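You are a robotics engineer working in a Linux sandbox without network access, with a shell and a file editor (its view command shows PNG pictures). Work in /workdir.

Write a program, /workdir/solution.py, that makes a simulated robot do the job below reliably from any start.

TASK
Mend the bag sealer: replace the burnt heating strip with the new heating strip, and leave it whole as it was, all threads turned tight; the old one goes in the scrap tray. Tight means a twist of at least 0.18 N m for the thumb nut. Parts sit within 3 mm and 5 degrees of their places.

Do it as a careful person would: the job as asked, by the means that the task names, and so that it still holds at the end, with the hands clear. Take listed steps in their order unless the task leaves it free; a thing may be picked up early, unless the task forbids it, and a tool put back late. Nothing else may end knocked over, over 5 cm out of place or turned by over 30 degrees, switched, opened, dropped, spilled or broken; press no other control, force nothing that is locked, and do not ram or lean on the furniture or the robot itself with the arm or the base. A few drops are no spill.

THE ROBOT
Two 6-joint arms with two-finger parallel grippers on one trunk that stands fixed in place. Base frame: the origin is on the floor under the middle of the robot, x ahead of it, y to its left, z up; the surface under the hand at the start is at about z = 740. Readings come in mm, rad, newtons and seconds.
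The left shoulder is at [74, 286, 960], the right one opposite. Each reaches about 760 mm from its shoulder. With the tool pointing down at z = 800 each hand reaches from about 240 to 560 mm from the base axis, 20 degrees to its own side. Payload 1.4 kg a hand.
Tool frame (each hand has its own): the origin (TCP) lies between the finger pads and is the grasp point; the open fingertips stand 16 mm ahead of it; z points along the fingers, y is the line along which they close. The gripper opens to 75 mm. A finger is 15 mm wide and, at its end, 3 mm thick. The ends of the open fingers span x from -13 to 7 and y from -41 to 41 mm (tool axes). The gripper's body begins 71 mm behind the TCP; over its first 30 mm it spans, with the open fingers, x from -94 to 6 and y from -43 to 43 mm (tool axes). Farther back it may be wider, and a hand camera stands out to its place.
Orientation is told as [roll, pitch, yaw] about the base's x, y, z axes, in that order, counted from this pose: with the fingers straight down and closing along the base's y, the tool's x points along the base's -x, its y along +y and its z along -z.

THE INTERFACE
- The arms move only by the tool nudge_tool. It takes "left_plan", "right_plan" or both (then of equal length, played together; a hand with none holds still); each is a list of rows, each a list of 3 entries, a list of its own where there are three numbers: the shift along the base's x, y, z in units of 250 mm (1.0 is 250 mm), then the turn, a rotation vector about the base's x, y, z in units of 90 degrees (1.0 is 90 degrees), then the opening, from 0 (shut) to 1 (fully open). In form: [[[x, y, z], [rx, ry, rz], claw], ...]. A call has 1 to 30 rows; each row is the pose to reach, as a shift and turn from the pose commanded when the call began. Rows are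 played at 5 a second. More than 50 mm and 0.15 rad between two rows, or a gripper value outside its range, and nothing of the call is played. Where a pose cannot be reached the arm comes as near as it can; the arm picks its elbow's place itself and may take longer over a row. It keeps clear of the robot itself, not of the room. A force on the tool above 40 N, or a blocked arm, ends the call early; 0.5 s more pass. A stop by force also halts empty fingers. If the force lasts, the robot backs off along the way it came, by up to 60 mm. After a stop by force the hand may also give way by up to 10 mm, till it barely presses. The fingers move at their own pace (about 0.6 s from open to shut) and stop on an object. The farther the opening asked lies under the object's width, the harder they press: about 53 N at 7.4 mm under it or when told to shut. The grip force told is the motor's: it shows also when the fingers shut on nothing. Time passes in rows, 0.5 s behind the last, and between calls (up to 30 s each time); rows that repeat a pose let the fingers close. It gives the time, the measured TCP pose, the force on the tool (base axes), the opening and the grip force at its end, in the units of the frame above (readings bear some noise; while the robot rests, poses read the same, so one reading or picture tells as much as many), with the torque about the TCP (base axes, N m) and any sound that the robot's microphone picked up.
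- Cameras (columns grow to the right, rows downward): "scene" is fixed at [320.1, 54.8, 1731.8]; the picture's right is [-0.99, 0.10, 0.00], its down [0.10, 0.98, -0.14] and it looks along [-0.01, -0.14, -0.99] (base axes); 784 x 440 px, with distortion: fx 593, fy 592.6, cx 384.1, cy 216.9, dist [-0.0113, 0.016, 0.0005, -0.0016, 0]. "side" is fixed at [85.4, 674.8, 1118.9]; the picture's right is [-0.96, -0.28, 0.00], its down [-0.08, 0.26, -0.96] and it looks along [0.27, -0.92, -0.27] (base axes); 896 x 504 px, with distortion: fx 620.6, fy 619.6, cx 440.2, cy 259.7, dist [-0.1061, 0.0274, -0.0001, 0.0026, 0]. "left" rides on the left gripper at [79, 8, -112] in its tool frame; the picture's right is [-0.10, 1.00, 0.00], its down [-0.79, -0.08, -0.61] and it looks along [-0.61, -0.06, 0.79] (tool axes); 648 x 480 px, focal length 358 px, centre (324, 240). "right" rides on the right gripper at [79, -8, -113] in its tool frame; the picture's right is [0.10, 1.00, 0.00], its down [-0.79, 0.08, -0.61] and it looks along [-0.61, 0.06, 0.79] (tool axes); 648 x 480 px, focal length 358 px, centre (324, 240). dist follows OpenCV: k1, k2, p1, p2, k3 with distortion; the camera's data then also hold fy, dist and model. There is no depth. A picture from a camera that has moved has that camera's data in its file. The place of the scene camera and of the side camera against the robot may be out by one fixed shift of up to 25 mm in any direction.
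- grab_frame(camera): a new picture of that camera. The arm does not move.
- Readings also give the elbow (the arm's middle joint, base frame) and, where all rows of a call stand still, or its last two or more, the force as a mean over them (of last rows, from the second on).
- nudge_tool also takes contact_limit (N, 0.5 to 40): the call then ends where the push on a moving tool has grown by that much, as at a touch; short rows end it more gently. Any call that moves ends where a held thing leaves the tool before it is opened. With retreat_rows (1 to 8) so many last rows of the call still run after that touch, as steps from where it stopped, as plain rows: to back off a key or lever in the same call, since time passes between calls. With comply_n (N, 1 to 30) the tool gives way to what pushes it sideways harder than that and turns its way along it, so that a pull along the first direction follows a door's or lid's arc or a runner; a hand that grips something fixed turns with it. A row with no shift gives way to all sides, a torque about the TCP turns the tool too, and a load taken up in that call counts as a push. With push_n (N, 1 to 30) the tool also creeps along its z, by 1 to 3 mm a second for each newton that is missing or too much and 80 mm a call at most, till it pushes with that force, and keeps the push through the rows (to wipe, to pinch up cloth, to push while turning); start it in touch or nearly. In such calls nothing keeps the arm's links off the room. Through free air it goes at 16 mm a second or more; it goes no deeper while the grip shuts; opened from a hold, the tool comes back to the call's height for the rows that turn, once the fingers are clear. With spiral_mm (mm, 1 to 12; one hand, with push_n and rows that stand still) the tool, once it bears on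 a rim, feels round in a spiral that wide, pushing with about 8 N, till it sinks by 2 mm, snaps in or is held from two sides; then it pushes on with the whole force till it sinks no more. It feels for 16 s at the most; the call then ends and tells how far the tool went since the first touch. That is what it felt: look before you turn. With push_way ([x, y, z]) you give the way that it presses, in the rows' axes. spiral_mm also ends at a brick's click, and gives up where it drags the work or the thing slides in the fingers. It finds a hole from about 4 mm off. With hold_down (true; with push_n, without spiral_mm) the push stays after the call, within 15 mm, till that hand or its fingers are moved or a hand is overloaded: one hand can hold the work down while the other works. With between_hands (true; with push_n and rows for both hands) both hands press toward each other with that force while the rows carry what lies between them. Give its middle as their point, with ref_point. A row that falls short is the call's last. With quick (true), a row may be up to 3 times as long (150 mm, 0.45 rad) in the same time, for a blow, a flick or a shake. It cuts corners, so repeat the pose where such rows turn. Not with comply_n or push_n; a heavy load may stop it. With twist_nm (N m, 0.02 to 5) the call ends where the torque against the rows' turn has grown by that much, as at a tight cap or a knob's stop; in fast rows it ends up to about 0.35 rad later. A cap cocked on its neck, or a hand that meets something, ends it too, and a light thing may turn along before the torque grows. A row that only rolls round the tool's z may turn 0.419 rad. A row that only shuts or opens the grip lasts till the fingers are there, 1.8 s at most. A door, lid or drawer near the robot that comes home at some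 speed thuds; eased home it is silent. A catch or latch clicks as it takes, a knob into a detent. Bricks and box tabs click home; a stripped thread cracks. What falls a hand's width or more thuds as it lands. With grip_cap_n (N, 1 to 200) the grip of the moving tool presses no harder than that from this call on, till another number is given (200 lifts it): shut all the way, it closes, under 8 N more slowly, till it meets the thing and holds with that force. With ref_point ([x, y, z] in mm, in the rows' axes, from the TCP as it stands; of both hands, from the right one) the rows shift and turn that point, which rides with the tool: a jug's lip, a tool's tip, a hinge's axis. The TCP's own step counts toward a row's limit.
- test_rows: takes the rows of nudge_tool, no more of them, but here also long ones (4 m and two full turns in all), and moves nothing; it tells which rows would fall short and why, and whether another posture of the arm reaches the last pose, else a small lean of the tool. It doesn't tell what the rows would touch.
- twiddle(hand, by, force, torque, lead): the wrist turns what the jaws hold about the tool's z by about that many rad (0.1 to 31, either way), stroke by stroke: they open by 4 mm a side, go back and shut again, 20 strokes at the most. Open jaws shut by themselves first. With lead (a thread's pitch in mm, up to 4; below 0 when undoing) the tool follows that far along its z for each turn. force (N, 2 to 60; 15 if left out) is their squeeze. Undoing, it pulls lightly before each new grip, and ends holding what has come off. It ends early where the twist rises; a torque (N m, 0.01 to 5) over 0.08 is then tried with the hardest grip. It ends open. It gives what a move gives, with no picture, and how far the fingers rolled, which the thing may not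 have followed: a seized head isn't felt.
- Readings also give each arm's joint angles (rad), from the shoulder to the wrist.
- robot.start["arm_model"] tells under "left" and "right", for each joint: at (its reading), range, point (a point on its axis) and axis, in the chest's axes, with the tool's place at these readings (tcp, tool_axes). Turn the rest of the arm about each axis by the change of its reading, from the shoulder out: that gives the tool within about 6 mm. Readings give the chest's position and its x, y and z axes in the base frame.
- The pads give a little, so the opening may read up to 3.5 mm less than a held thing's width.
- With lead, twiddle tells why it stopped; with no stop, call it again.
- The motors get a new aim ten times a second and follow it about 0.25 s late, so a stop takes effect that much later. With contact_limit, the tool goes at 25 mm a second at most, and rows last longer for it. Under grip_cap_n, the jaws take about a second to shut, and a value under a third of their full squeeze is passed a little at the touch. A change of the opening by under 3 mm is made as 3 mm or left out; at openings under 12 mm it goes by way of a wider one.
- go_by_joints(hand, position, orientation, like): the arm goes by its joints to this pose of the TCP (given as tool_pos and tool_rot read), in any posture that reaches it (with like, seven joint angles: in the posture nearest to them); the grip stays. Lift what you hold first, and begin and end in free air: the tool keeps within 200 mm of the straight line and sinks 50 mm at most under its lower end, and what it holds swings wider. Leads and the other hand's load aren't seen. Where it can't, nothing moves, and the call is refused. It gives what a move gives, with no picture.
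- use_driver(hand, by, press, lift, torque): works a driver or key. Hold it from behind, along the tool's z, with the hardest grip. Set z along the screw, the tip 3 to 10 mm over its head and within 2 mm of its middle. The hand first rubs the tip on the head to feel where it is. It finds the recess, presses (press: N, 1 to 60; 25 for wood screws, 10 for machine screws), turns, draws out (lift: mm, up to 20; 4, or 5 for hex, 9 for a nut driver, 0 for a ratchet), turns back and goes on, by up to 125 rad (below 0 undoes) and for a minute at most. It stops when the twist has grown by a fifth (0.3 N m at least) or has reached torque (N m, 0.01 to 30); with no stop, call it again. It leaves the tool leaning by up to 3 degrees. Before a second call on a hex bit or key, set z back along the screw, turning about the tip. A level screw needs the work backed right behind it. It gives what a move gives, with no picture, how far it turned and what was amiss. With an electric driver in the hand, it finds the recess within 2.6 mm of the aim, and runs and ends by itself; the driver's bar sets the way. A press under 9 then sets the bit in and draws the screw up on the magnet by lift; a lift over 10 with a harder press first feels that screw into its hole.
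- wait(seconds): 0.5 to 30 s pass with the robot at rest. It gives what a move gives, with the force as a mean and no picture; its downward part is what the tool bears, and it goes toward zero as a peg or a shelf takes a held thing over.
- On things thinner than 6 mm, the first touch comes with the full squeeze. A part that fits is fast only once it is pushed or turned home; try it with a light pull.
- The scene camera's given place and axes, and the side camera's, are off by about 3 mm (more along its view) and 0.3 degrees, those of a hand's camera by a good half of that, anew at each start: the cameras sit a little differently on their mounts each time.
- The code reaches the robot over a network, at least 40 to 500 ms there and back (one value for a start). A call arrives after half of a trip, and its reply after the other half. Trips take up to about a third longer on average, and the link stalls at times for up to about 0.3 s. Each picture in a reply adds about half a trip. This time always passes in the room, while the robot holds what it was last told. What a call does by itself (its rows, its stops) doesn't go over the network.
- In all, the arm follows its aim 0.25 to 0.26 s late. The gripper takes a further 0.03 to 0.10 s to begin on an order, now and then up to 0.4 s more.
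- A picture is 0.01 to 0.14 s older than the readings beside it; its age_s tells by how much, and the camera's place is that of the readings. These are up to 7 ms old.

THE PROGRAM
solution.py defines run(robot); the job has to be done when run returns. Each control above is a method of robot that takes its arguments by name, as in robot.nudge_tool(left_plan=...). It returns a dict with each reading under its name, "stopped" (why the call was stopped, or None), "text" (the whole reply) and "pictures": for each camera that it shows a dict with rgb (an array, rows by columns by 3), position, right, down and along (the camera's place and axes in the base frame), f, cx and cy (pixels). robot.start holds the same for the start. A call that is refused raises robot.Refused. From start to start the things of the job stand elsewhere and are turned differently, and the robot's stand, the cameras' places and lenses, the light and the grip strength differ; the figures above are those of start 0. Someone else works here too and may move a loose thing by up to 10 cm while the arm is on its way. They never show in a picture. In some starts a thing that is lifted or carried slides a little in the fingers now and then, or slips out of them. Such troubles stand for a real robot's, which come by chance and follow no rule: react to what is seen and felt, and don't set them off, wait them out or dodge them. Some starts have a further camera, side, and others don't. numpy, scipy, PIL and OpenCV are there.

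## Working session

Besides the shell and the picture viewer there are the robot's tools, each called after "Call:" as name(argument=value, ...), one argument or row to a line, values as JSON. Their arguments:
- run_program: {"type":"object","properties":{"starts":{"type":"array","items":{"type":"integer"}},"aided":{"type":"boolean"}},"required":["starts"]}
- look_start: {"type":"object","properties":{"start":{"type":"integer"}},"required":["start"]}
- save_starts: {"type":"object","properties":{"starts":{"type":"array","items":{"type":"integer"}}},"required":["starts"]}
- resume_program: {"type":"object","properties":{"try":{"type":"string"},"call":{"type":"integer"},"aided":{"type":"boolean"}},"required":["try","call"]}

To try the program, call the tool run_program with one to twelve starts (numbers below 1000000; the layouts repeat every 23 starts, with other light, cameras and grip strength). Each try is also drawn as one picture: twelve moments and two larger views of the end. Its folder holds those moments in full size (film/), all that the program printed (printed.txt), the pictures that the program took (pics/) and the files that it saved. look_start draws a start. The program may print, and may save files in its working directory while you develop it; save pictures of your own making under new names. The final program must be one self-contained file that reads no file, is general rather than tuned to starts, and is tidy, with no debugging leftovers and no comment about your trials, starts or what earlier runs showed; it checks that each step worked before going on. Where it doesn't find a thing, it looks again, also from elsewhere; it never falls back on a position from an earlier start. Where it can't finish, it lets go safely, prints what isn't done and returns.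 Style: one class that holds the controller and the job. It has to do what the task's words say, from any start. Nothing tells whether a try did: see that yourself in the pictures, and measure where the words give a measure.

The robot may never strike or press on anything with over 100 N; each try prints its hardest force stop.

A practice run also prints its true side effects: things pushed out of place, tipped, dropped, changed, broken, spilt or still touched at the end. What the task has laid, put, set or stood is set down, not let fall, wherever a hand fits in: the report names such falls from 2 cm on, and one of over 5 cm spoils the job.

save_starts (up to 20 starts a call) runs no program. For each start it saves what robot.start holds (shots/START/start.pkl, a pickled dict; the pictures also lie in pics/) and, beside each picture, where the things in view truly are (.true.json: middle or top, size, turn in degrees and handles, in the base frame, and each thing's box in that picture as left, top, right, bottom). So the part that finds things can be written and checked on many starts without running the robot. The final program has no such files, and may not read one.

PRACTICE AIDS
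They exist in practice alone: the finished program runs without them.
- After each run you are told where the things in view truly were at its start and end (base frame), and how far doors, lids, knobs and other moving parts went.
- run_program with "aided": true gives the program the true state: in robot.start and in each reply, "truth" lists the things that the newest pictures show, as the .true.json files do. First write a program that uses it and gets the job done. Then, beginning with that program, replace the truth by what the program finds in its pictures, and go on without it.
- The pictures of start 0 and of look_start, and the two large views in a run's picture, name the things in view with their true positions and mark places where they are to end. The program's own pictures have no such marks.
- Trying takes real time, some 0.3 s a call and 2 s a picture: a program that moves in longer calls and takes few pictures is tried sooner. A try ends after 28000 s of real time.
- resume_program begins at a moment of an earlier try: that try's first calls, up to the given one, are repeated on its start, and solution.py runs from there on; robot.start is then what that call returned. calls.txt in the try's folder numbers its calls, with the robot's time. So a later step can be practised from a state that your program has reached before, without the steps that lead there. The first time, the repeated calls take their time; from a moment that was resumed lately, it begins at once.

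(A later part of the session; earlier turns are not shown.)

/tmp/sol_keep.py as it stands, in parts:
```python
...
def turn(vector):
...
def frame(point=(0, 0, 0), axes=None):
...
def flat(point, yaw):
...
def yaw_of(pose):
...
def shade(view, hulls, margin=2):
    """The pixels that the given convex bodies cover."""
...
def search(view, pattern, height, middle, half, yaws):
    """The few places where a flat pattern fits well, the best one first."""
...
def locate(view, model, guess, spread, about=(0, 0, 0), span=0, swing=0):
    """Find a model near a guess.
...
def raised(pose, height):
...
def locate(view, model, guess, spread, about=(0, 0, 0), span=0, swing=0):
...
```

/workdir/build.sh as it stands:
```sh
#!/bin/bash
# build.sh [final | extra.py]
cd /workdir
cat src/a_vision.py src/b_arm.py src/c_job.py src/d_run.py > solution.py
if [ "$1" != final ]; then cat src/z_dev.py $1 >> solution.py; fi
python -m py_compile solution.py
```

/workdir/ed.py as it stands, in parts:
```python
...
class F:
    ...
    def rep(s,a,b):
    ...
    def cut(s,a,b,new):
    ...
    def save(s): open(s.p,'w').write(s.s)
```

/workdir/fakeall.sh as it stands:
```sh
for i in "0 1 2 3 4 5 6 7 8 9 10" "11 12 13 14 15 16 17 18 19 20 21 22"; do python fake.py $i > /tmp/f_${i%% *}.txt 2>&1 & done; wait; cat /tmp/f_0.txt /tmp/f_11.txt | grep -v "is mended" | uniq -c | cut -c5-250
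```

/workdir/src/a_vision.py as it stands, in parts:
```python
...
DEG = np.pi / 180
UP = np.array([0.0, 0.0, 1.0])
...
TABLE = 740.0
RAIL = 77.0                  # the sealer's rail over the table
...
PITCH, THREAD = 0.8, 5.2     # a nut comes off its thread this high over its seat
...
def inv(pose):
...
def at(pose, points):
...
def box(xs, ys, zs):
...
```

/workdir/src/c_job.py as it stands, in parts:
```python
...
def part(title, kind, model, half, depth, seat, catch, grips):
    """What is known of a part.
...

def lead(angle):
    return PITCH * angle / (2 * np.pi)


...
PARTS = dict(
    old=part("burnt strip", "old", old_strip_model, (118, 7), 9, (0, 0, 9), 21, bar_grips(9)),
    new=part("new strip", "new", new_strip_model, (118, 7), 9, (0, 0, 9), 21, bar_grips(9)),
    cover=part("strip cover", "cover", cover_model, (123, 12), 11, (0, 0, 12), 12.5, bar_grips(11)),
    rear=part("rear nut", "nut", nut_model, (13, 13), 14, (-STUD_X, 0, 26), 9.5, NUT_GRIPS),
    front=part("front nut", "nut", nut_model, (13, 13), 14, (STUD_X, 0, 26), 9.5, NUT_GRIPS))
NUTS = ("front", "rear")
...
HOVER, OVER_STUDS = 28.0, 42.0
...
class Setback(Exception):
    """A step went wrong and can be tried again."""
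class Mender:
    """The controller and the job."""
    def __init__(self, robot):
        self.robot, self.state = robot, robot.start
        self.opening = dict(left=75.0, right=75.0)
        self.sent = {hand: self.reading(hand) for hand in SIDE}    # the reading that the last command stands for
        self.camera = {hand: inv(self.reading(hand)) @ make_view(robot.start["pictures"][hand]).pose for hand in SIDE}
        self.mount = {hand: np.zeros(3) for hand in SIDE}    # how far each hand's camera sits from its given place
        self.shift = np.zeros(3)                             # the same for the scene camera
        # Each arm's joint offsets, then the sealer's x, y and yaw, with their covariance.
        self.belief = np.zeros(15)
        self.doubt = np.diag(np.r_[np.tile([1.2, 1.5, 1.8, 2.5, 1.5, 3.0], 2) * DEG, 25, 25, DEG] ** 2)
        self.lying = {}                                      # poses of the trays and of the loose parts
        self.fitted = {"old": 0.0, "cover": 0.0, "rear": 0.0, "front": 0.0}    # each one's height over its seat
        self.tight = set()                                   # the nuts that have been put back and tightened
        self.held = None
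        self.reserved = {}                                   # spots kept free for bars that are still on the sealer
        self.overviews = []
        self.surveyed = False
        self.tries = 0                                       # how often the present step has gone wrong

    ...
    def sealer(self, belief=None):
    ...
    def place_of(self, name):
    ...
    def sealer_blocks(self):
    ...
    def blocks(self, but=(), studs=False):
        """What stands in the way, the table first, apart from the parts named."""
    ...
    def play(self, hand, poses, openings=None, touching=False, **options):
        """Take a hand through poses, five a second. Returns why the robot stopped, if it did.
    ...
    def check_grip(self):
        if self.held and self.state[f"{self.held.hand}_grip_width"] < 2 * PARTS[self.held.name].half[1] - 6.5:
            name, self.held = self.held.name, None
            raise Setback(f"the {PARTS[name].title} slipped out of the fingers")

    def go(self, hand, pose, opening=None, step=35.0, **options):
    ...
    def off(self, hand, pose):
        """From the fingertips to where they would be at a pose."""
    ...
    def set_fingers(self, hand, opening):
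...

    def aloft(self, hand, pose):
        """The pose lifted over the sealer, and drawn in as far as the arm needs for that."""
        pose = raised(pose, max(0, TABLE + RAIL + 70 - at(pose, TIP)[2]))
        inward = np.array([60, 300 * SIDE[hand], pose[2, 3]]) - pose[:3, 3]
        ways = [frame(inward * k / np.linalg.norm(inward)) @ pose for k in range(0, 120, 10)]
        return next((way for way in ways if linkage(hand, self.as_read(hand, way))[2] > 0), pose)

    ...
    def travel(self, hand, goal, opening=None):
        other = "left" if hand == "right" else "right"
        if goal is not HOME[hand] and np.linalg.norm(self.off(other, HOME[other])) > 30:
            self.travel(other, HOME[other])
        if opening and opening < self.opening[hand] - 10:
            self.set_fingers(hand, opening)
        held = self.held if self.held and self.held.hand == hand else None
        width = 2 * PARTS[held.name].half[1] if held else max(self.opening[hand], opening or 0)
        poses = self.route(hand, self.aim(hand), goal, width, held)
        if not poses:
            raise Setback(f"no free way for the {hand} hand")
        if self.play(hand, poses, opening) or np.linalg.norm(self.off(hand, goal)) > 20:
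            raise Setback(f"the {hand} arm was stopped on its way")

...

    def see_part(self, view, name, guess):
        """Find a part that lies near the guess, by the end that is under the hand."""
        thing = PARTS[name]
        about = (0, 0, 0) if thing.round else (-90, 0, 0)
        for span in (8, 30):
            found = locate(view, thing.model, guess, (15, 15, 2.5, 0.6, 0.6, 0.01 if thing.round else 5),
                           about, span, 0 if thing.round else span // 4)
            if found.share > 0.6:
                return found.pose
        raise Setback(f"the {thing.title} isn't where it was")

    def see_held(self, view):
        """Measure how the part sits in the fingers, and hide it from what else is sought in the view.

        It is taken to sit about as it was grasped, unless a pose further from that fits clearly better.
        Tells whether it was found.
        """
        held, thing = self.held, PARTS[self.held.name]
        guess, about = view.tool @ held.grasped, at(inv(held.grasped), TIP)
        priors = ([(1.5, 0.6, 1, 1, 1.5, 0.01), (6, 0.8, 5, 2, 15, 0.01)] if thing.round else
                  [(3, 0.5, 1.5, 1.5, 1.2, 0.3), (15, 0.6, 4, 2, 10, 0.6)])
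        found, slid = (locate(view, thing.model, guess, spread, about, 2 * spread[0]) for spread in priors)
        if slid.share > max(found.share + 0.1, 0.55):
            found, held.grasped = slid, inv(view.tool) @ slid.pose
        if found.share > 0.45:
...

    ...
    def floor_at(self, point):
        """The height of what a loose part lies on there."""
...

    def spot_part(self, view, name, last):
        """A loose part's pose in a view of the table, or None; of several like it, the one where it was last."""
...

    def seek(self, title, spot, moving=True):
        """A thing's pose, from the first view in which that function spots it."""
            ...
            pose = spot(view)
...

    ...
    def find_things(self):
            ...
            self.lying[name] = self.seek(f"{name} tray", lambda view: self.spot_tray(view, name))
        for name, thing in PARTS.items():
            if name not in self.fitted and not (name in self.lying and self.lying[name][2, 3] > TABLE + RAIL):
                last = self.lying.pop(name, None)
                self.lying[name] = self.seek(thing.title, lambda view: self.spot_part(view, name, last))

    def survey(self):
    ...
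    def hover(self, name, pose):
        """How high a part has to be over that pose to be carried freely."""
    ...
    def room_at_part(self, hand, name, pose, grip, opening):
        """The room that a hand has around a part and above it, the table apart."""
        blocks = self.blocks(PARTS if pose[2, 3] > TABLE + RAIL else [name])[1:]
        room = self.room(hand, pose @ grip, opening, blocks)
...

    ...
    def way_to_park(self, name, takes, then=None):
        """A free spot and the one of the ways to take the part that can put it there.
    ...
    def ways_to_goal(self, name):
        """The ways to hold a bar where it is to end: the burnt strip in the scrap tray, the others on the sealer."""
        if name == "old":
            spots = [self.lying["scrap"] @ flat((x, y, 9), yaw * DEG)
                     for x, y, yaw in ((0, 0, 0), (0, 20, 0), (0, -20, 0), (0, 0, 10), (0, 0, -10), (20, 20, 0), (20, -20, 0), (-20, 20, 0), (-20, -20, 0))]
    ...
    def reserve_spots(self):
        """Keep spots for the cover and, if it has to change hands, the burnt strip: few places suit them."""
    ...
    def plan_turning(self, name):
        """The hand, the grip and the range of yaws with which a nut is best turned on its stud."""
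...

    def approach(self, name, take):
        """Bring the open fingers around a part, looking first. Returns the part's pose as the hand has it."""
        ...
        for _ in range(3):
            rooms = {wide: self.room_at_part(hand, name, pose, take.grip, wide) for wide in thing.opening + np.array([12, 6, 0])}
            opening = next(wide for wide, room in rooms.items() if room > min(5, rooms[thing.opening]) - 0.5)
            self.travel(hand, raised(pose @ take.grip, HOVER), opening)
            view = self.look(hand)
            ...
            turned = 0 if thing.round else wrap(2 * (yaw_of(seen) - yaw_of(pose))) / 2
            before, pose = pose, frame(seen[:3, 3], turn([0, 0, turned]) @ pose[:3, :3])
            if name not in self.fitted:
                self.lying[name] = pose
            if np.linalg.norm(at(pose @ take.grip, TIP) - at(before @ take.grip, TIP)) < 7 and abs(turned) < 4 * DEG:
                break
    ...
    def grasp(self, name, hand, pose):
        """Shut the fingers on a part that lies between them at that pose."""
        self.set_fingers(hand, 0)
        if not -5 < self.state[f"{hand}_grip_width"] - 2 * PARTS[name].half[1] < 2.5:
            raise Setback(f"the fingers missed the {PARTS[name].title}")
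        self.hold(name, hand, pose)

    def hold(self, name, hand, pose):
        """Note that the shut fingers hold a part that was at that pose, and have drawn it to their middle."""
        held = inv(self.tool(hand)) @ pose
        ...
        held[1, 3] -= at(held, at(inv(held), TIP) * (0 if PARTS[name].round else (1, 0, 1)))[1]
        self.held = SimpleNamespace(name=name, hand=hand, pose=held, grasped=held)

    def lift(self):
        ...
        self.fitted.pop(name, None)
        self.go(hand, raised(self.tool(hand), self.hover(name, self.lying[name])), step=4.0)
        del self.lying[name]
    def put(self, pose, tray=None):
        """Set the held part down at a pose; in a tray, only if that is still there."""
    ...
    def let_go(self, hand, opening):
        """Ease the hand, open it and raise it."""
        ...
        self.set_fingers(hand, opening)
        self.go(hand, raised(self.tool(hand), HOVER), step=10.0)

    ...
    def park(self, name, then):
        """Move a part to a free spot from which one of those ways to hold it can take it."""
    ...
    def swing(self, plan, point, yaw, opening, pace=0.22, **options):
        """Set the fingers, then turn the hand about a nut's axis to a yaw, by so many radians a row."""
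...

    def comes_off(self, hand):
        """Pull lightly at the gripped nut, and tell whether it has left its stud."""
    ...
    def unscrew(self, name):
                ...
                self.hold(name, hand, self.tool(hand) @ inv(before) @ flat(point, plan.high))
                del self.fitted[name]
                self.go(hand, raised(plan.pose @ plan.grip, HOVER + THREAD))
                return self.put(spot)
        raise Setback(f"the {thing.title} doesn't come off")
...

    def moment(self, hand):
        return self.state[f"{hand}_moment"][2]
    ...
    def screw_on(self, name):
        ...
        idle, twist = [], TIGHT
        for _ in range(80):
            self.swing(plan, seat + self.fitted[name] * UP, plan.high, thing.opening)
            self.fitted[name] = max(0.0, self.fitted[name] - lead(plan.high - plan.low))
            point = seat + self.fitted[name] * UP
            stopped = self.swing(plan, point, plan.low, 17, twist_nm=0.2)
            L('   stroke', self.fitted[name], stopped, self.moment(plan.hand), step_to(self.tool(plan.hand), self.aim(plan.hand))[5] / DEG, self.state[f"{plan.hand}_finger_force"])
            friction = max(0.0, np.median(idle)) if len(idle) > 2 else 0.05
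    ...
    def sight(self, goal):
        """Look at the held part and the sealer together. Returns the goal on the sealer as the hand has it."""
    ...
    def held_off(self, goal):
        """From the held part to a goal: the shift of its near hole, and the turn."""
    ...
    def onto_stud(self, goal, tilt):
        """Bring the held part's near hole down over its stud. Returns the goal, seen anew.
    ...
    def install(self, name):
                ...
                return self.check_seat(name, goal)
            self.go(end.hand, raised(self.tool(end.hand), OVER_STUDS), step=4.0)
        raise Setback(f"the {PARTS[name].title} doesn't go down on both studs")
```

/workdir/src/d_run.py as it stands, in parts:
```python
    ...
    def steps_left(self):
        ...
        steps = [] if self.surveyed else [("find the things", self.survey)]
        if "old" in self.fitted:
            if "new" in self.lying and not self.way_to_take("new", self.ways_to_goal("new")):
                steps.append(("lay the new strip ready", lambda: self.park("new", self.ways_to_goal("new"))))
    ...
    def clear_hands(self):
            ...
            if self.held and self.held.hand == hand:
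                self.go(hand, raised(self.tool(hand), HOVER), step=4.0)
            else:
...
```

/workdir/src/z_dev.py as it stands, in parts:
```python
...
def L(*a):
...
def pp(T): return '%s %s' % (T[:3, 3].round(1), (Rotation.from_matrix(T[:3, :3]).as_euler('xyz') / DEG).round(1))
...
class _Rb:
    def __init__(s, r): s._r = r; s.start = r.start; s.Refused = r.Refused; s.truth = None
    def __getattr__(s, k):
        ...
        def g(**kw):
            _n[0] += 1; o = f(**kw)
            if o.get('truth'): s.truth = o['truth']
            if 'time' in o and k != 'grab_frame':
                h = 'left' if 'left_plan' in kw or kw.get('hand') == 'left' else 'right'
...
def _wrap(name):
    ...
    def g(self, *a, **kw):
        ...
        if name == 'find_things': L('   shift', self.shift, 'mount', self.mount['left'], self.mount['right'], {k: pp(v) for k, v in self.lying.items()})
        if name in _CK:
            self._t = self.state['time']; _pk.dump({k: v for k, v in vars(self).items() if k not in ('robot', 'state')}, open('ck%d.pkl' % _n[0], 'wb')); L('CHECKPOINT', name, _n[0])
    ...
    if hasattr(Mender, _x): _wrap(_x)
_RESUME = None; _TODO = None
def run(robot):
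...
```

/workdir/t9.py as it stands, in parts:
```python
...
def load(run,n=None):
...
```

View /workdir/v/a.png

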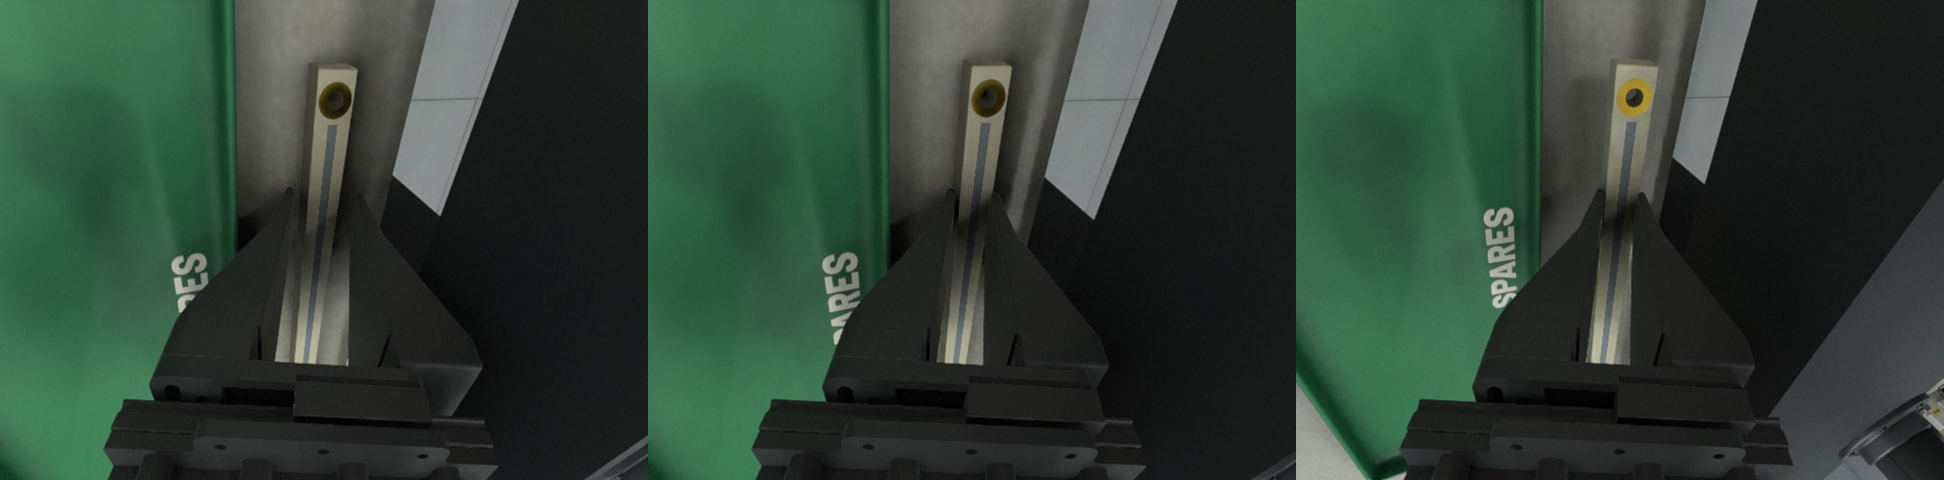

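```bash
cd /workdir && cp -r src src_bak3 && cat ed.py && cat > /tmp/e1.py <<'EOF'
from ed import F
f = F('c_job.py')
f.rep('''        self.held = None
        self.reserved''', '''        self.held = None
        self.stray = None                                    # a part that has slipped and lies where it fell
        self.reserved''')
f.rep('''            name, self.held = self.held.name, None
            raise Setback(f"the {PARTS[name].title} slipped out of the fingers")''',
'''            self.stray, self.held = self.held.name, None
            self.lying.pop(self.stray, None)
            raise Setback(f"the {PARTS[self.stray].title} slipped out of the fingers")''')
f.rep('''    def aloft(self, hand, pose):''', '''    def rise(self, hand, height, step):
        """Raise a hand from where it is; close to the robot's body, also away from that."""
        tool = self.tool(hand)
        self.go(hand, frame((0.5 * height * (tool[0, 3] < 205), 0, height)) @ tool, step=step)

    def aloft(self, hand, pose):''')
f.rep('''        self.go(hand, raised(self.tool(hand), self.hover(name, self.lying[name])), step=4.0)''',
      '''        self.rise(hand, self.hover(name, self.lying[name]), 4.0)''')
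f.rep('''        self.set_fingers(hand, opening)
        self.go(hand, raised(self.tool(hand), HOVER), step=10.0)''', '''        self.set_fingers(hand, opening)
        self.rise(hand, HOVER, 10.0)''')
f.rep('''            self.go(end.hand, raised(self.tool(end.hand), OVER_STUDS), step=4.0)''', '''            self.rise(end.hand, OVER_STUDS, 4.0)''')
# seeing
f.cut('''    def see_part(self, view, name, guess):''', '''    def see_held(''', '''    def see_part(self, view, name, guess):
        """Find a part that lies near the guess, by the end that is under the hand; a fallen one may lie aslant."""
        thing = PARTS[name]
        about, spin = ((0, 0, 0), 0.01) if thing.round else ((-90, 0, 0), 5)
        slack = (8, 10, 5) if name == self.stray else (2.5, 0.6, 0.6)
        for span in (8, 30):
            found = locate(view, thing.model, guess, (15, 15, *slack, spin), about, span, 0 if thing.round else span // 4)
            if found.share > 0.6:
                return found.pose
        raise Setback(f"the {thing.title} isn't where it was")

''')
f.cut('''    def spot_part(self, view, name, last):''', '''    def seek(''', '''    def rest(self, name, pose):
        """How a loose part comes to lie at about that pose, on whatever is under it."""
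        thing = PARTS[name]
        xs = np.linspace(-1, 1, 61) * (1 if thing.round else thing.half[0])
        points = at(pose, np.outer(xs, (1, 0, 0)))
        tops = np.full(len(xs), self.floor_at(pose[:3, 3]))
        for block, low, high in self.blocks([name]):
            local = at(inv(block), points)[:, :2]
            under = np.all((local > low[:2]) & (local < high[:2]), axis=1) & (block[2, 2] > 0.99)
            tops[under] = np.maximum(tops[under], block[2, 3] + high[2])
        slope = 0 if thing.round else min(np.linspace(-0.6, 0.6, 121), key=lambda slope: (tops - slope * xs).max())
        return sloped((*pose[:2, 3], (tops - slope * xs).max()), yaw_of(pose), np.arctan(slope)) @ frame(thing.depth * UP)

    def spot_part(self, view, name, last):
        """A loose part's pose in a view of the table, or None; of several like it, the one where it was last.

        One that has fallen may also lean on the sealer or lie on it.
        """
        thing, tries = PARTS[name], []
        others = [at(self.place_of(other), PARTS[other].hull) for other in PARTS
                  if other in self.lying or other in self.fitted and PARTS[other].round]
        body = [at(pose, box(*zip(low, high))) for pose, low, high in self.sealer_blocks()]
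        for height in (2, RAIL / 2, RAIL + 5)[:3 if name == self.stray else 1]:
            open_view = SimpleNamespace(**{**vars(view), "blind": view.blind | shade(view, others + body[0 if height == 2 else 2:], 0)})
            for place in search(open_view, thing.pattern, TABLE + height + thing.depth, (380, -30), (230, 430),
                                [0] if thing.round else np.arange(0, 180, 2) * DEG):
                guess = self.rest(name, place)
                if abs(guess[2, 3] - place[2, 3]) < 25:
                    found = locate(open_view, thing.model, guess, (5, 5, 0.5, 0.1, 0.1, 2), span=6, swing=0 if thing.round else 2)
                    tries.append(found)
        best = max(tries, default=None, key=lambda found: found.share + (
            0.3 if last is not None and np.linalg.norm(found.pose[:3, 3] - last[:3, 3]) < 20 else 0))
        return best.pose if best and best.share > (0.6 if thing.round else 0.35) else None

''')
f.rep('''        for name, thing in PARTS.items():
            if name not in self.fitted and not (name in self.lying and self.lying[name][2, 3] > TABLE + RAIL):
                last = self.lying.pop(name, None)
                self.lying[name] = self.seek(thing.title, lambda view: self.spot_part(view, name, last))
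''', '''        for name in sorted(PARTS.keys() - self.fitted.keys(), key=lambda name: (name == self.stray, name)):
            last = self.lying.pop(name, None)
            self.lying[name] = self.seek(PARTS[name].title, lambda view: self.spot_part(view, name, last))
        if self.stray in NUTS and np.linalg.norm((inv(self.sealer() @ PARTS[self.stray].seat) @ self.lying[self.stray])[:3, 3]) < 9:
            del self.lying[self.stray]
            self.fitted[self.stray], self.stray = THREAD, None
''')
f.rep('''        if name == "old":
            spots''', '''        if name in NUTS:
            return [self.plan_turning(name)]
        if name == "old":
            spots''')
f.rep('''"""The ways to hold a bar where it is to end''', '''"""The ways to hold a part where it is to end''')
# approach / grasp
f.rep('''            rooms = {wide: self.room_at_part(hand, name, pose, take.grip, wide) for wide in thing.opening + np.array([12, 6, 0])}
            opening = next(wide for wide, room in rooms.items() if room > min(5, rooms[thing.opening]) - 0.5)
''', '''            opening = self.opening_for(name, hand, pose, take.grip)
''')
f.rep('''    def approach(self, name, take):''', '''    def opening_for(self, name, hand, pose, grip):
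        """The widest opening that has room around a part. On the sealer it is one that can't take hold of the rail."""
        thing = PARTS[name]
        widest = thing.opening if is_tilted(pose @ grip) else 32 if name in self.fitted and not thing.round else 75
        rooms = {wide: self.room_at_part(hand, name, pose, grip, wide) for wide in thing.opening + np.array([12, 6, 0]) if wide <= widest}
        return next(wide for wide, room in rooms.items() if room > min(5, rooms[thing.opening]) - 0.5)

    def approach(self, name, take):''')
f.rep('''            before, pose = pose, frame(seen[:3, 3], turn([0, 0, turned]) @ pose[:3, :3])
''', '''            slope = 0 if thing.round or abs(seen[2, 0]) < 2.5 * DEG else np.arcsin(seen[2, 0])
            before, pose = pose, sloped(seen[:3, 3], yaw_of(pose) + turned, slope)
''')
f.rep('''        """Shut the fingers on a part that lies between them at that pose."""
''', '''        """Shut the fingers on a part that lies between them at that pose.

        A tilted hand stands on its lower finger, and has to sink as they shut.
        """
        if is_tilted(self.aim(hand)):
            for _ in range(4):
                self.play(hand, [raised(self.aim(hand), -1)] * 2, self.opening[hand] - 3, True)
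''')
f.rep('''def lead(angle):''', '''def sloped(point, yaw, slope):
    """The pose of a part whose x rises at that angle."""
    return flat(point, yaw) @ frame(axes=turn([0, -slope, 0]))


def is_tilted(tool):
    return abs(tool[2, 1]) > 7 * DEG


def lead(angle):''')
f.rep('''        self.lying[name] = pose
        self.let_go(hand, PARTS[name].opening)''', '''        self.lying[name] = pose
        self.let_go(hand, PARTS[name].opening)''')
f.rep('''        self.held = SimpleNamespace(name=name, hand=hand, pose=held, grasped=held)''',
      '''        self.held = SimpleNamespace(name=name, hand=hand, pose=held, grasped=held)
        self.stray = None if name == self.stray else self.stray''')
# nuts
f.cut('''    def comes_off(self, hand):''', '''    def moment(''', '''    def comes_off(self, name, hand, pose):
        """Pull lightly at the gripped nut at that pose, and tell whether it has left its stud; it is then held."""
        before, aim = self.tool(hand), self.aim(hand)
        for pull, rise in ((10, 2.5), (18, 9)):
            self.go(hand, raised(aim, pull), step=2.5, touching=True)
            if -self.off(hand, before)[2] < rise:
                self.go(hand, aim, step=4.0, touching=True)
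                return False
        self.hold(name, hand, self.tool(hand) @ inv(before) @ pose)
        del self.fitted[name]
        return True

    def unscrew(self, name):
        """Turn a nut off its stud and put it on the table."""
        plan = self.plan_turning(name)
        hand, thing = plan.hand, PARTS[name]
        self.reserve_spots()
        _, spot = self.way_to_park(name, [plan])
        point = self.approach(name, plan)[:3, 3]
        for _ in range(60):
            self.swing(plan, point, plan.low, thing.opening)
            rise = min(lead(plan.high - plan.low), THREAD - self.fitted[name])
            self.fitted[name] += rise
            point = point + rise * UP
            self.swing(plan, point, plan.high, 17)
            if self.fitted[name] > THREAD - 0.4 and self.comes_off(name, hand, flat(point, plan.high)):
                self.go(hand, raised(plan.pose @ plan.grip, HOVER + THREAD))
                return self.put(spot)
        raise Setback(f"the {thing.title} doesn't come off")

    def start_nut(self, name, plan):
        """Set the held nut on its stud and give it a first turn. Returns the middle of its seat."""
        self.travel(plan.hand, raised(plan.pose, HOVER) @ inv(self.held.pose))
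        goal = self.onto_stud(self.sight(plan.pose), 0)
        seat = goal[:3, 3] - self.held_off(goal)[0] * (1, 1, 0)
        self.swing(SimpleNamespace(**{**vars(plan), "grip": inv(self.held.pose)}), seat - 2 * UP, plan.low, 0, 0.09)
        self.held, self.fitted[name] = None, THREAD
        return seat

''')
f.rep('''        for _ in range(80):
            self.swing(plan, seat + self.fitted[name] * UP, plan.high, thing.opening)
            self.fitted[name] = max(0.0, self.fitted[name] - lead(plan.high - plan.low))
            point = seat + self.fitted[name] * UP
            stopped = self.swing(plan, point, plan.low, 17, twist_nm=0.2)
''', '''        for stroke in range(80):
            self.swing(plan, seat + self.fitted[name] * UP, plan.high, thing.opening)
            self.fitted[name] = max(0.0, self.fitted[name] - lead(plan.high - plan.low))
            point = seat + self.fitted[name] * UP
            stopped = self.swing(plan, point - (0 if stroke else 5) * UP, plan.low, 17, twist_nm=0.2)
            if stroke == 1 and self.comes_off(name, plan.hand, flat(point, plan.low)):
                raise Setback(f"the thread doesn't take the {thing.title}")
''')
f.rep('''            del self.fitted[name]
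            self.lying[name] = found.pose
            raise''', '''            del self.fitted[name]
            self.lying[name], self.stray = found.pose, name
            raise''')
f.save()
f = F('d_run.py')
f.rep('''        if "old" in self.fitted:
            if "new"''', '''        if self.stray:
            steps.append((f"pick up the {PARTS[self.stray].title}", lambda: self.park(self.stray, self.ways_to_goal(self.stray))))
        if "old" in self.fitted:
            if "new"''')
f.rep('''                self.go(hand, raised(self.tool(hand), HOVER), step=4.0)''', '''                self.rise(hand, HOVER, 4.0)''')
f.rep('''                self.go(hand, raised(self.tool(hand), HOVER), step=10.0)''', '''                self.rise(hand, HOVER, 10.0)''')
f.save()
EOF
cp /tmp/e1.py e1.py && python e1.py && rm e1.py && ./build.sh && echo ok
```

```text
"""tiny edit helpers (dev only)"""
class F:
    def __init__(s,p): s.p='/workdir/src/'+p; s.s=open(s.p).read()
    def rep(s,a,b):
        assert a in s.s,a
        s.s=s.s.replace(a,b); return s
    def cut(s,a,b,new):
        i=s.s.index(a); j=s.s.index(b,i) if b else len(s.s)
        s.s=s.s[:i]+new+s.s[j:]; return s
    def save(s): open(s.p,'w').write(s.s)
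ok
```

```bash
cd /workdir && python - <<'EOF'
from ed import F
f = F('c_job.py')
f.rep('''        blocks = self.blocks(PARTS if pose[2, 3] > TABLE + RAIL else [name])[1:]''',
      '''        blocks = self.blocks(PARTS if pose[2, 3] > TABLE + RAIL else [name], name == self.stray)[1:]''')
f.save()
f = F('z_dev.py')
f.rep('''_RESUME = None; _TODO = None''', '''_DROP = dict(p=0.0, left=None, seen=None, n=0, most=3, rng=None, rows=(3, 36), only=None)
_play = Mender.play
def _play2(self, hand, poses, openings=None, touching=False, **options):
    D = _DROP
    if D['p'] and self.held and self.held.hand == hand and not touching:
        if D['rng'] is None: D['rng'] = np.random.default_rng(int(abs(np.sum(self.robot.start['left_tool_pos']) * 10 + np.sum(self.robot.start['right_force']) * 1000)) + D.get('seed', 0))
        if D['seen'] is not self.held:
            D['seen'] = self.held
            ok = D['n'] < D['most'] and not D.get('just') and D['rng'].random() < D['p'] and (not D['only'] or self.held.name in D['only'])
            D['left'] = int(D['rng'].integers(*D['rows'])) if ok else None; D['just'] = False
        if D['left'] is not None:
            if D['left'] < len(poses) - 1:
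                k = D['left']; D['left'] = None; D['n'] += 1; D['just'] = True
                w = self.state[hand + '_grip_width']; poses = poses[:k + 2]
                L('DROP', self.held.name, 'row', k, pp(poses[k] @ self.held.pose))
                _play(self, hand, poses, [0] * k + [w + 7] * (len(poses) - k), touching, **options)
                self.go(hand, raised(self.aim(hand), 0), touching=True)
                self.stray, self.held = self.held.name, None; self.lying.pop(self.stray, None)
                raise Setback('DROPPED the ' + self.stray)
            D['left'] = max(0, D['left'] - len(poses))
    return _play(self, hand, poses, openings, touching, **options)
Mender.play = _play2
_RESUME = None; _TODO = None''')
f.rep('''        if name in _CK:''', '''        if name == 'find_things' and self.stray: L('   STRAY', self.stray, pp(self.lying[self.stray]), 'truth', [(t.get('name'), t.get('middle'), t.get('turn')) for t in (self.robot.truth0 or []) if any(w in t.get('name', '') for w in ('strip', 'nut'))])
        if name in _CK:''')
f.rep('''s.truth = None''', '''s.truth = s.truth0 = None''')
f.rep('''            if o.get('truth'): s.truth = o['truth']''', '''            if o.get('truth'): s.truth = o['truth']
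            if o.get('truth') and kw.get('camera') == 'scene': s.truth0 = o['truth']''')
f.save()
EOF
python -c "
import json;d=json.load(open('shots/3/pics/000_scene.true.json'));print(str(d)[:600])"; bash fakeall.sh 2>&1 | tail -26 | cut -c1-170
```

```text
{'time_s': 0.0, 'things': [{'name': 'bag sealer', 'centre': [467.0, -121.0, 803.0], 'size': [320.0, 93.0, 126.0], 'yaw': -98.0, 'tilt': 0, 'foot_top_z': [740.0, 866.0], 'box': [282, 123, 457, 233]}, {'name': 'new heating strip', 'centre': [275.0, -66.0, 748.0], 'size': [236.0, 14.0, 9.0], 'yaw': -90.0, 'tilt': 0, 'foot_top_z': [744.0, 753.0], 'box': [351, 242, 462, 321]}, {'name': 'strip cover', 'centre': [475.0, -94.0, 823.0], 'size': [246.0, 24.0, 11.0], 'yaw': -98.0, 'tilt': 0, 'foot_top_z': [818.0, 829.0], 'box': [290, 144, 421, 207]}, {'name': 'thumb nut', 'centre': [490.0, 13.0, 836.0], 
  1 Traceback (most recent call last):
  1   File "/workdir/fake.py", line 58, in <module>
  1     try: m.run(); r='ok'
  1          ~~~~~^^
  1   File "sol", line 1456, in run
  1   File "sol", line 1236, in unscrew
  1 TypeError: Fake.comes_off() takes 2 positional arguments but 4 were given
  1 Traceback (most recent call last):
  1   File "/workdir/fake.py", line 58, in <module>
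  1     try: m.run(); r='ok'
  1          ~~~~~^^
  1   File "sol", line 1456, in run
  1   File "sol", line 1236, in unscrew
  1 TypeError: Fake.comes_off() takes 2 positional arguments but 4 were given
```

```bash
cd /workdir && cat fake.py fakeall.sh; sed -i "s/t.get('middle'), t.get('turn'))/t.get('centre'), t.get('yaw'), t.get('tilt'))/" src/z_dev.py
```

```text
"""Dry run of the planning with a kinematic stand-in for the robot (dev only)."""
import sys, pickle, json, glob, time, numpy as np
from types import SimpleNamespace as NS
src=''.join(open('/workdir/src/'+f).read() for f in ('a_vision.py','b_arm.py','c_job.py','d_run.py'))
S=NS(); G={'L':lambda *a:0,'tw':lambda *a:0}; exec(compile(src,'sol','exec'),G); globals().update(G)
def truth(s):
    d={}
    for f in glob.glob(f'/workdir/shots/{s}/**/*.true.json',recursive=True):
        for t in json.load(open(f))['things']:
            if 'centre' in t: d.setdefault(t['name'],t)
    return d
class Fake(Mender):
    def __init__(self,s):
        st=pickle.load(open(f'/workdir/shots/{s}/start.pkl','rb')); self.now={}
        self.state=st
        self.now={h:Mender.reading(self,h) for h in SIDE}
        Mender.__init__(self,NS(start=st,grab_frame=self.grab)); self.T=truth(s); self.notes=[]; self.rows=0
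    def reading(self,h): return self.now[h]
    def play(self,hand,poses,openings=None,touching=False,**o):
        openings=np.broadcast_to(self.opening[hand] if openings is None else openings,len(poses)); self.opening[hand]=float(openings[-1])
        for p in poses:
            if linkage(hand,p)[2]<-8: self.notes.append('LIMIT%.0f'%linkage(hand,p)[2]); break
        lf=self.T.get('bag sealer leaflet',dict(centre=(2000,0),yaw=-90,size=(0,0))); Q=flat((*lf['centre'][:2],740),np.radians(lf['yaw'])); Q=Q@flat((0,0,0),np.pi*(Q[0,1]<0))
        blk=[(Q@frame((0,-lf['size'][1]/2,0),turn([-28*DEG,0,0])),(-210,0,0),(210,20,300))]
        self.leaf=min(getattr(self,'leaf',999),min(gap(arm_balls(hand,p,30),blk) for p in poses[::2]+poses[-1:]))
        self.now[hand]=self.sent[hand]=poses[-1]; self.rows+=len(poses)+3.5
        self.state=dict(self.state); self.state[hand+'_finger_force']=0; self.state[f'{hand}_grip_width']=max(self.opening[hand],self.width)
    width=24
    def grasp(self,name,hand,pose): self.width=2*PARTS[name].half[1]-1; Mender.grasp(self,name,hand,pose); self.width=24; self.notes.append(f'{name}:{hand[0]}{np.degrees(np.arccos(-self.tool(hand)[2,2])):.0f}')
    def check_grip(self): pass
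    def look(self,hand): return Mender.look(self,hand) if sys._getframe(1).f_code.co_name in ('look_over','<listcomp>') else None
    def see_sealer(self,v,span=8): return self.sealer()
    def see_part(self,v,name,guess): return guess
    def see_held(self,v): return True
    def comes_off(self,hand): return 'old' in self.fitted
    def moment(self,hand): return 1.0*any(self.fitted.get(n)==0 and n not in self.tight for n in NUTS)
    def check_seat(self,*a): pass
    def is_seated(self,*a): return True
    def tray_moved(self,n): return False
    def find_things(self): self.go_home()
    def plan_turning(self,name):
        p=Mender.plan_turning(self,name); 0; return p
    def put(self,pose,tray=None): self.notes.append('->(%.0f,%.0f)'%(*pose[:2,3],)); Mender.put(self,pose)
    def grab(self,camera):
        p=dict(self.robot.start['pictures'][camera]); p['rgb']=np.full_like(p['rgb'],150)
        if camera!='scene':
            T=self.now[camera]@self.camera[camera]; p.update(position=T[:3,3],right=T[:3,0],down=T[:3,1],along=T[:3,2])
        return dict(pictures={camera:p})
    def spot_sealer(self,v): return self.sealer()
    def survey(self):
        self.surveyed=True; T=self.T; [self.play(h,[HOME[h]]) for h in SIDE]; self.look_over(); c=T['strip cover']
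        self.belief[12:]=*c['centre'][:2],np.radians(c['yaw']+180)
        for k,n in (('spares','spares tray'),('scrap','scrap tray')): self.lying[k]=flat((*T[n]['centre'][:2],744),np.radians(T[n]['yaw']))
        n=T['new heating strip']; self.lying['new']=flat((*n['centre'][:2],n['centre'][2]+4.5),np.radians(n['yaw']))
if __name__=='__main__':
    for s in (map(int,sys.argv[1:]) if sys.argv[1:] else range(23)):
        m=Fake(s); t=time.process_time()
        try: m.run(); r='ok'
        except Setback as e: r='SETBACK '+str(e)
        print(s,r,' '.join(m.notes),'t%.0f cpu%.0f leaf%.0f'%(m.rows*.2,time.process_time()-t,m.leaf),flush=True)
for i in "0 1 2 3 4 5 6 7 8 9 10" "11 12 13 14 15 16 17 18 19 20 21 22"; do python fake.py $i > /tmp/f_${i%% *}.txt 2>&1 & done; wait; cat /tmp/f_0.txt /tmp/f_11.txt | grep -v "is mended" | uniq -c | cut -c5-250
```

```bash
cd /workdir && python - <<'EOF'
s=open('fake.py').read()
s=s.replace("    def comes_off(self,hand): return 'old' in self.fitted","""    def comes_off(self,name,hand,pose):
        if 'old' in self.fitted: self.hold(name,hand,pose); del self.fitted[name]; return True""")
open('fake.py','w').write(s)
EOF
bash fakeall.sh 2>&1 | tail -26 | cut -c1-200; echo "_DROP.update(p=0.4, most=3)" > /tmp/drop.py; ./build.sh /tmp/drop.py
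```

```text
  1 0 ok ->(525,85) ->(345,-275) cover:r0 ->(375,-95) old:r0 ->(326,146) new:r0 cover:r0 front:l25 rear:r10 t719 cpu9 leaf42
  1 1 ok ->(495,145) ->(300,-290) cover:r0 ->(375,85) old:l20 ->(383,282) new:r0 cover:r0 front:l15 rear:r0 t703 cpu10 leaf68
  1 2 ok ->(450,145) ->(345,-230) cover:r0 ->(345,-50) old:l10 ->(366,228) new:r0 cover:r0 front:l15 rear:r10 t707 cpu10 leaf97
  1 3 ok ->(495,100) ->(330,-275) cover:r0 ->(375,-50) old:l30 ->(397,174) new:r0 cover:r0 front:l20 rear:r10 t714 cpu10 leaf63
  1 4 ok ->(390,160) ->(525,-170) cover:r0 ->(345,-20) old:l0 ->(344,268) new:r0 cover:r0 front:l15 rear:r0 t707 cpu13 leaf999
  1 5 ok ->(375,160) ->(345,-215) cover:r0 ->(345,-35) old:l0 ->(391,277) new:r0 cover:r0 front:l15 rear:r10 t712 cpu11 leaf97
  1 6 ok ->(405,25) ->(375,-65) cover:r0 ->(525,-320) old:r10 ->(418,123) new:r0 cover:r0 front:l25 rear:r0 t704 cpu15 leaf47
  1 7 ok ->(345,25) ->(495,-320) cover:r0 ->(390,-50) old:r0 ->(364,136) new:r0 cover:r0 front:r15 rear:r0 t680 cpu9 leaf27
  1 8 ok ->(435,160) ->(300,-245) cover:r0 ->(375,-185) old:l10 ->(383,276) new:r0 cover:r0 front:l15 rear:r15 t704 cpu14 leaf999
  1 9 ok new:r24 ->(270,-155) ->(360,40) ->(255,-380) cover:r0 ->(525,-215) old:r0 ->(326,144) new:r0 cover:r0 front:l15 rear:r10 t744 cpu15 leaf53
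  1 10 ok ->(330,-35) ->(360,-380) cover:r0 ->(405,55) old:r0 ->(390,-200) old:l20 ->(379,182) new:r0 cover:r0 front:r15 rear:r15 t724 cpu15 leaf999
  1 11 ok ->(315,55) ->(345,-320) cover:r0 ->(330,-125) old:l10 ->(352,161) new:r0 cover:r0 front:l15 rear:r15 t688 cpu12 leaf107
  1 12 ok ->(360,55) ->(345,-20) cover:r0 ->(525,-155) old:r0 ->(319,157) new:r0 cover:r0 front:l15 rear:r0 t692 cpu10 leaf54
  1 13 ok ->(405,100) ->(390,-260) cover:r0 ->(360,-65) old:l20 ->(385,193) new:r0 cover:r0 front:l15 rear:r15 t697 cpu10 leaf94
  1 14 ok ->(510,85) ->(345,-275) cover:r0 ->(225,-215) old:r0 ->(420,-20) old:l0 ->(406,271) new:r0 cover:r0 front:l35 rear:r0 t756 cpu14 leaf999
  1 15 ok ->(435,55) ->(240,-380) cover:r0 ->(495,-305) old:r0 ->(348,146) new:r0 cover:r0 front:r15 rear:r10 t714 cpu16 leaf80
  1 16 ok ->(495,40) ->(390,-320) cover:r0 ->(345,-140) old:r0 ->(338,145) new:r0 cover:r0 front:l15 rear:r15 t683 cpu12 leaf78
  1 17 ok ->(315,115) ->(270,-215) cover:r0 ->(315,-305) old:l0 ->(461,255) new:r0 cover:r0 front:l15 rear:r10 t724 cpu19 leaf999
  1 18 ok ->(435,-5) ->(360,-365) cover:r0 ->(345,-185) old:r0 ->(336,150) new:r0 cover:r0 front:r15 rear:r15 t693 cpu12 leaf999
  1 19 ok ->(495,-5) ->(300,-410) cover:r0 ->(360,-200) old:r0 ->(361,126) new:r0 cover:r0 front:r15 rear:r10 t699 cpu10 leaf57
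  1 20 ok ->(450,-35) ->(420,-335) cover:r0 ->(240,-155) old:r0 ->(405,25) old:l0 ->(433,180) new:r0 cover:r0 front:r30 rear:r15 t738 cpu13 leaf999
  1 21 ok ->(285,40) ->(390,-275) cover:r0 ->(375,-95) old:r0 ->(347,126) new:r0 cover:r0 front:l15 rear:r10 t702 cpu10 leaf71
  1 22 ok ->(510,160) ->(375,-215) cover:r0 ->(330,145) old:r0 ->(375,-35) old:l0 ->(338,276) new:r0 cover:r0 front:l15 rear:r10 t746 cpu14 leaf40
```

```bash
cd /workdir && ./build.sh
```

```text
(no output)
```

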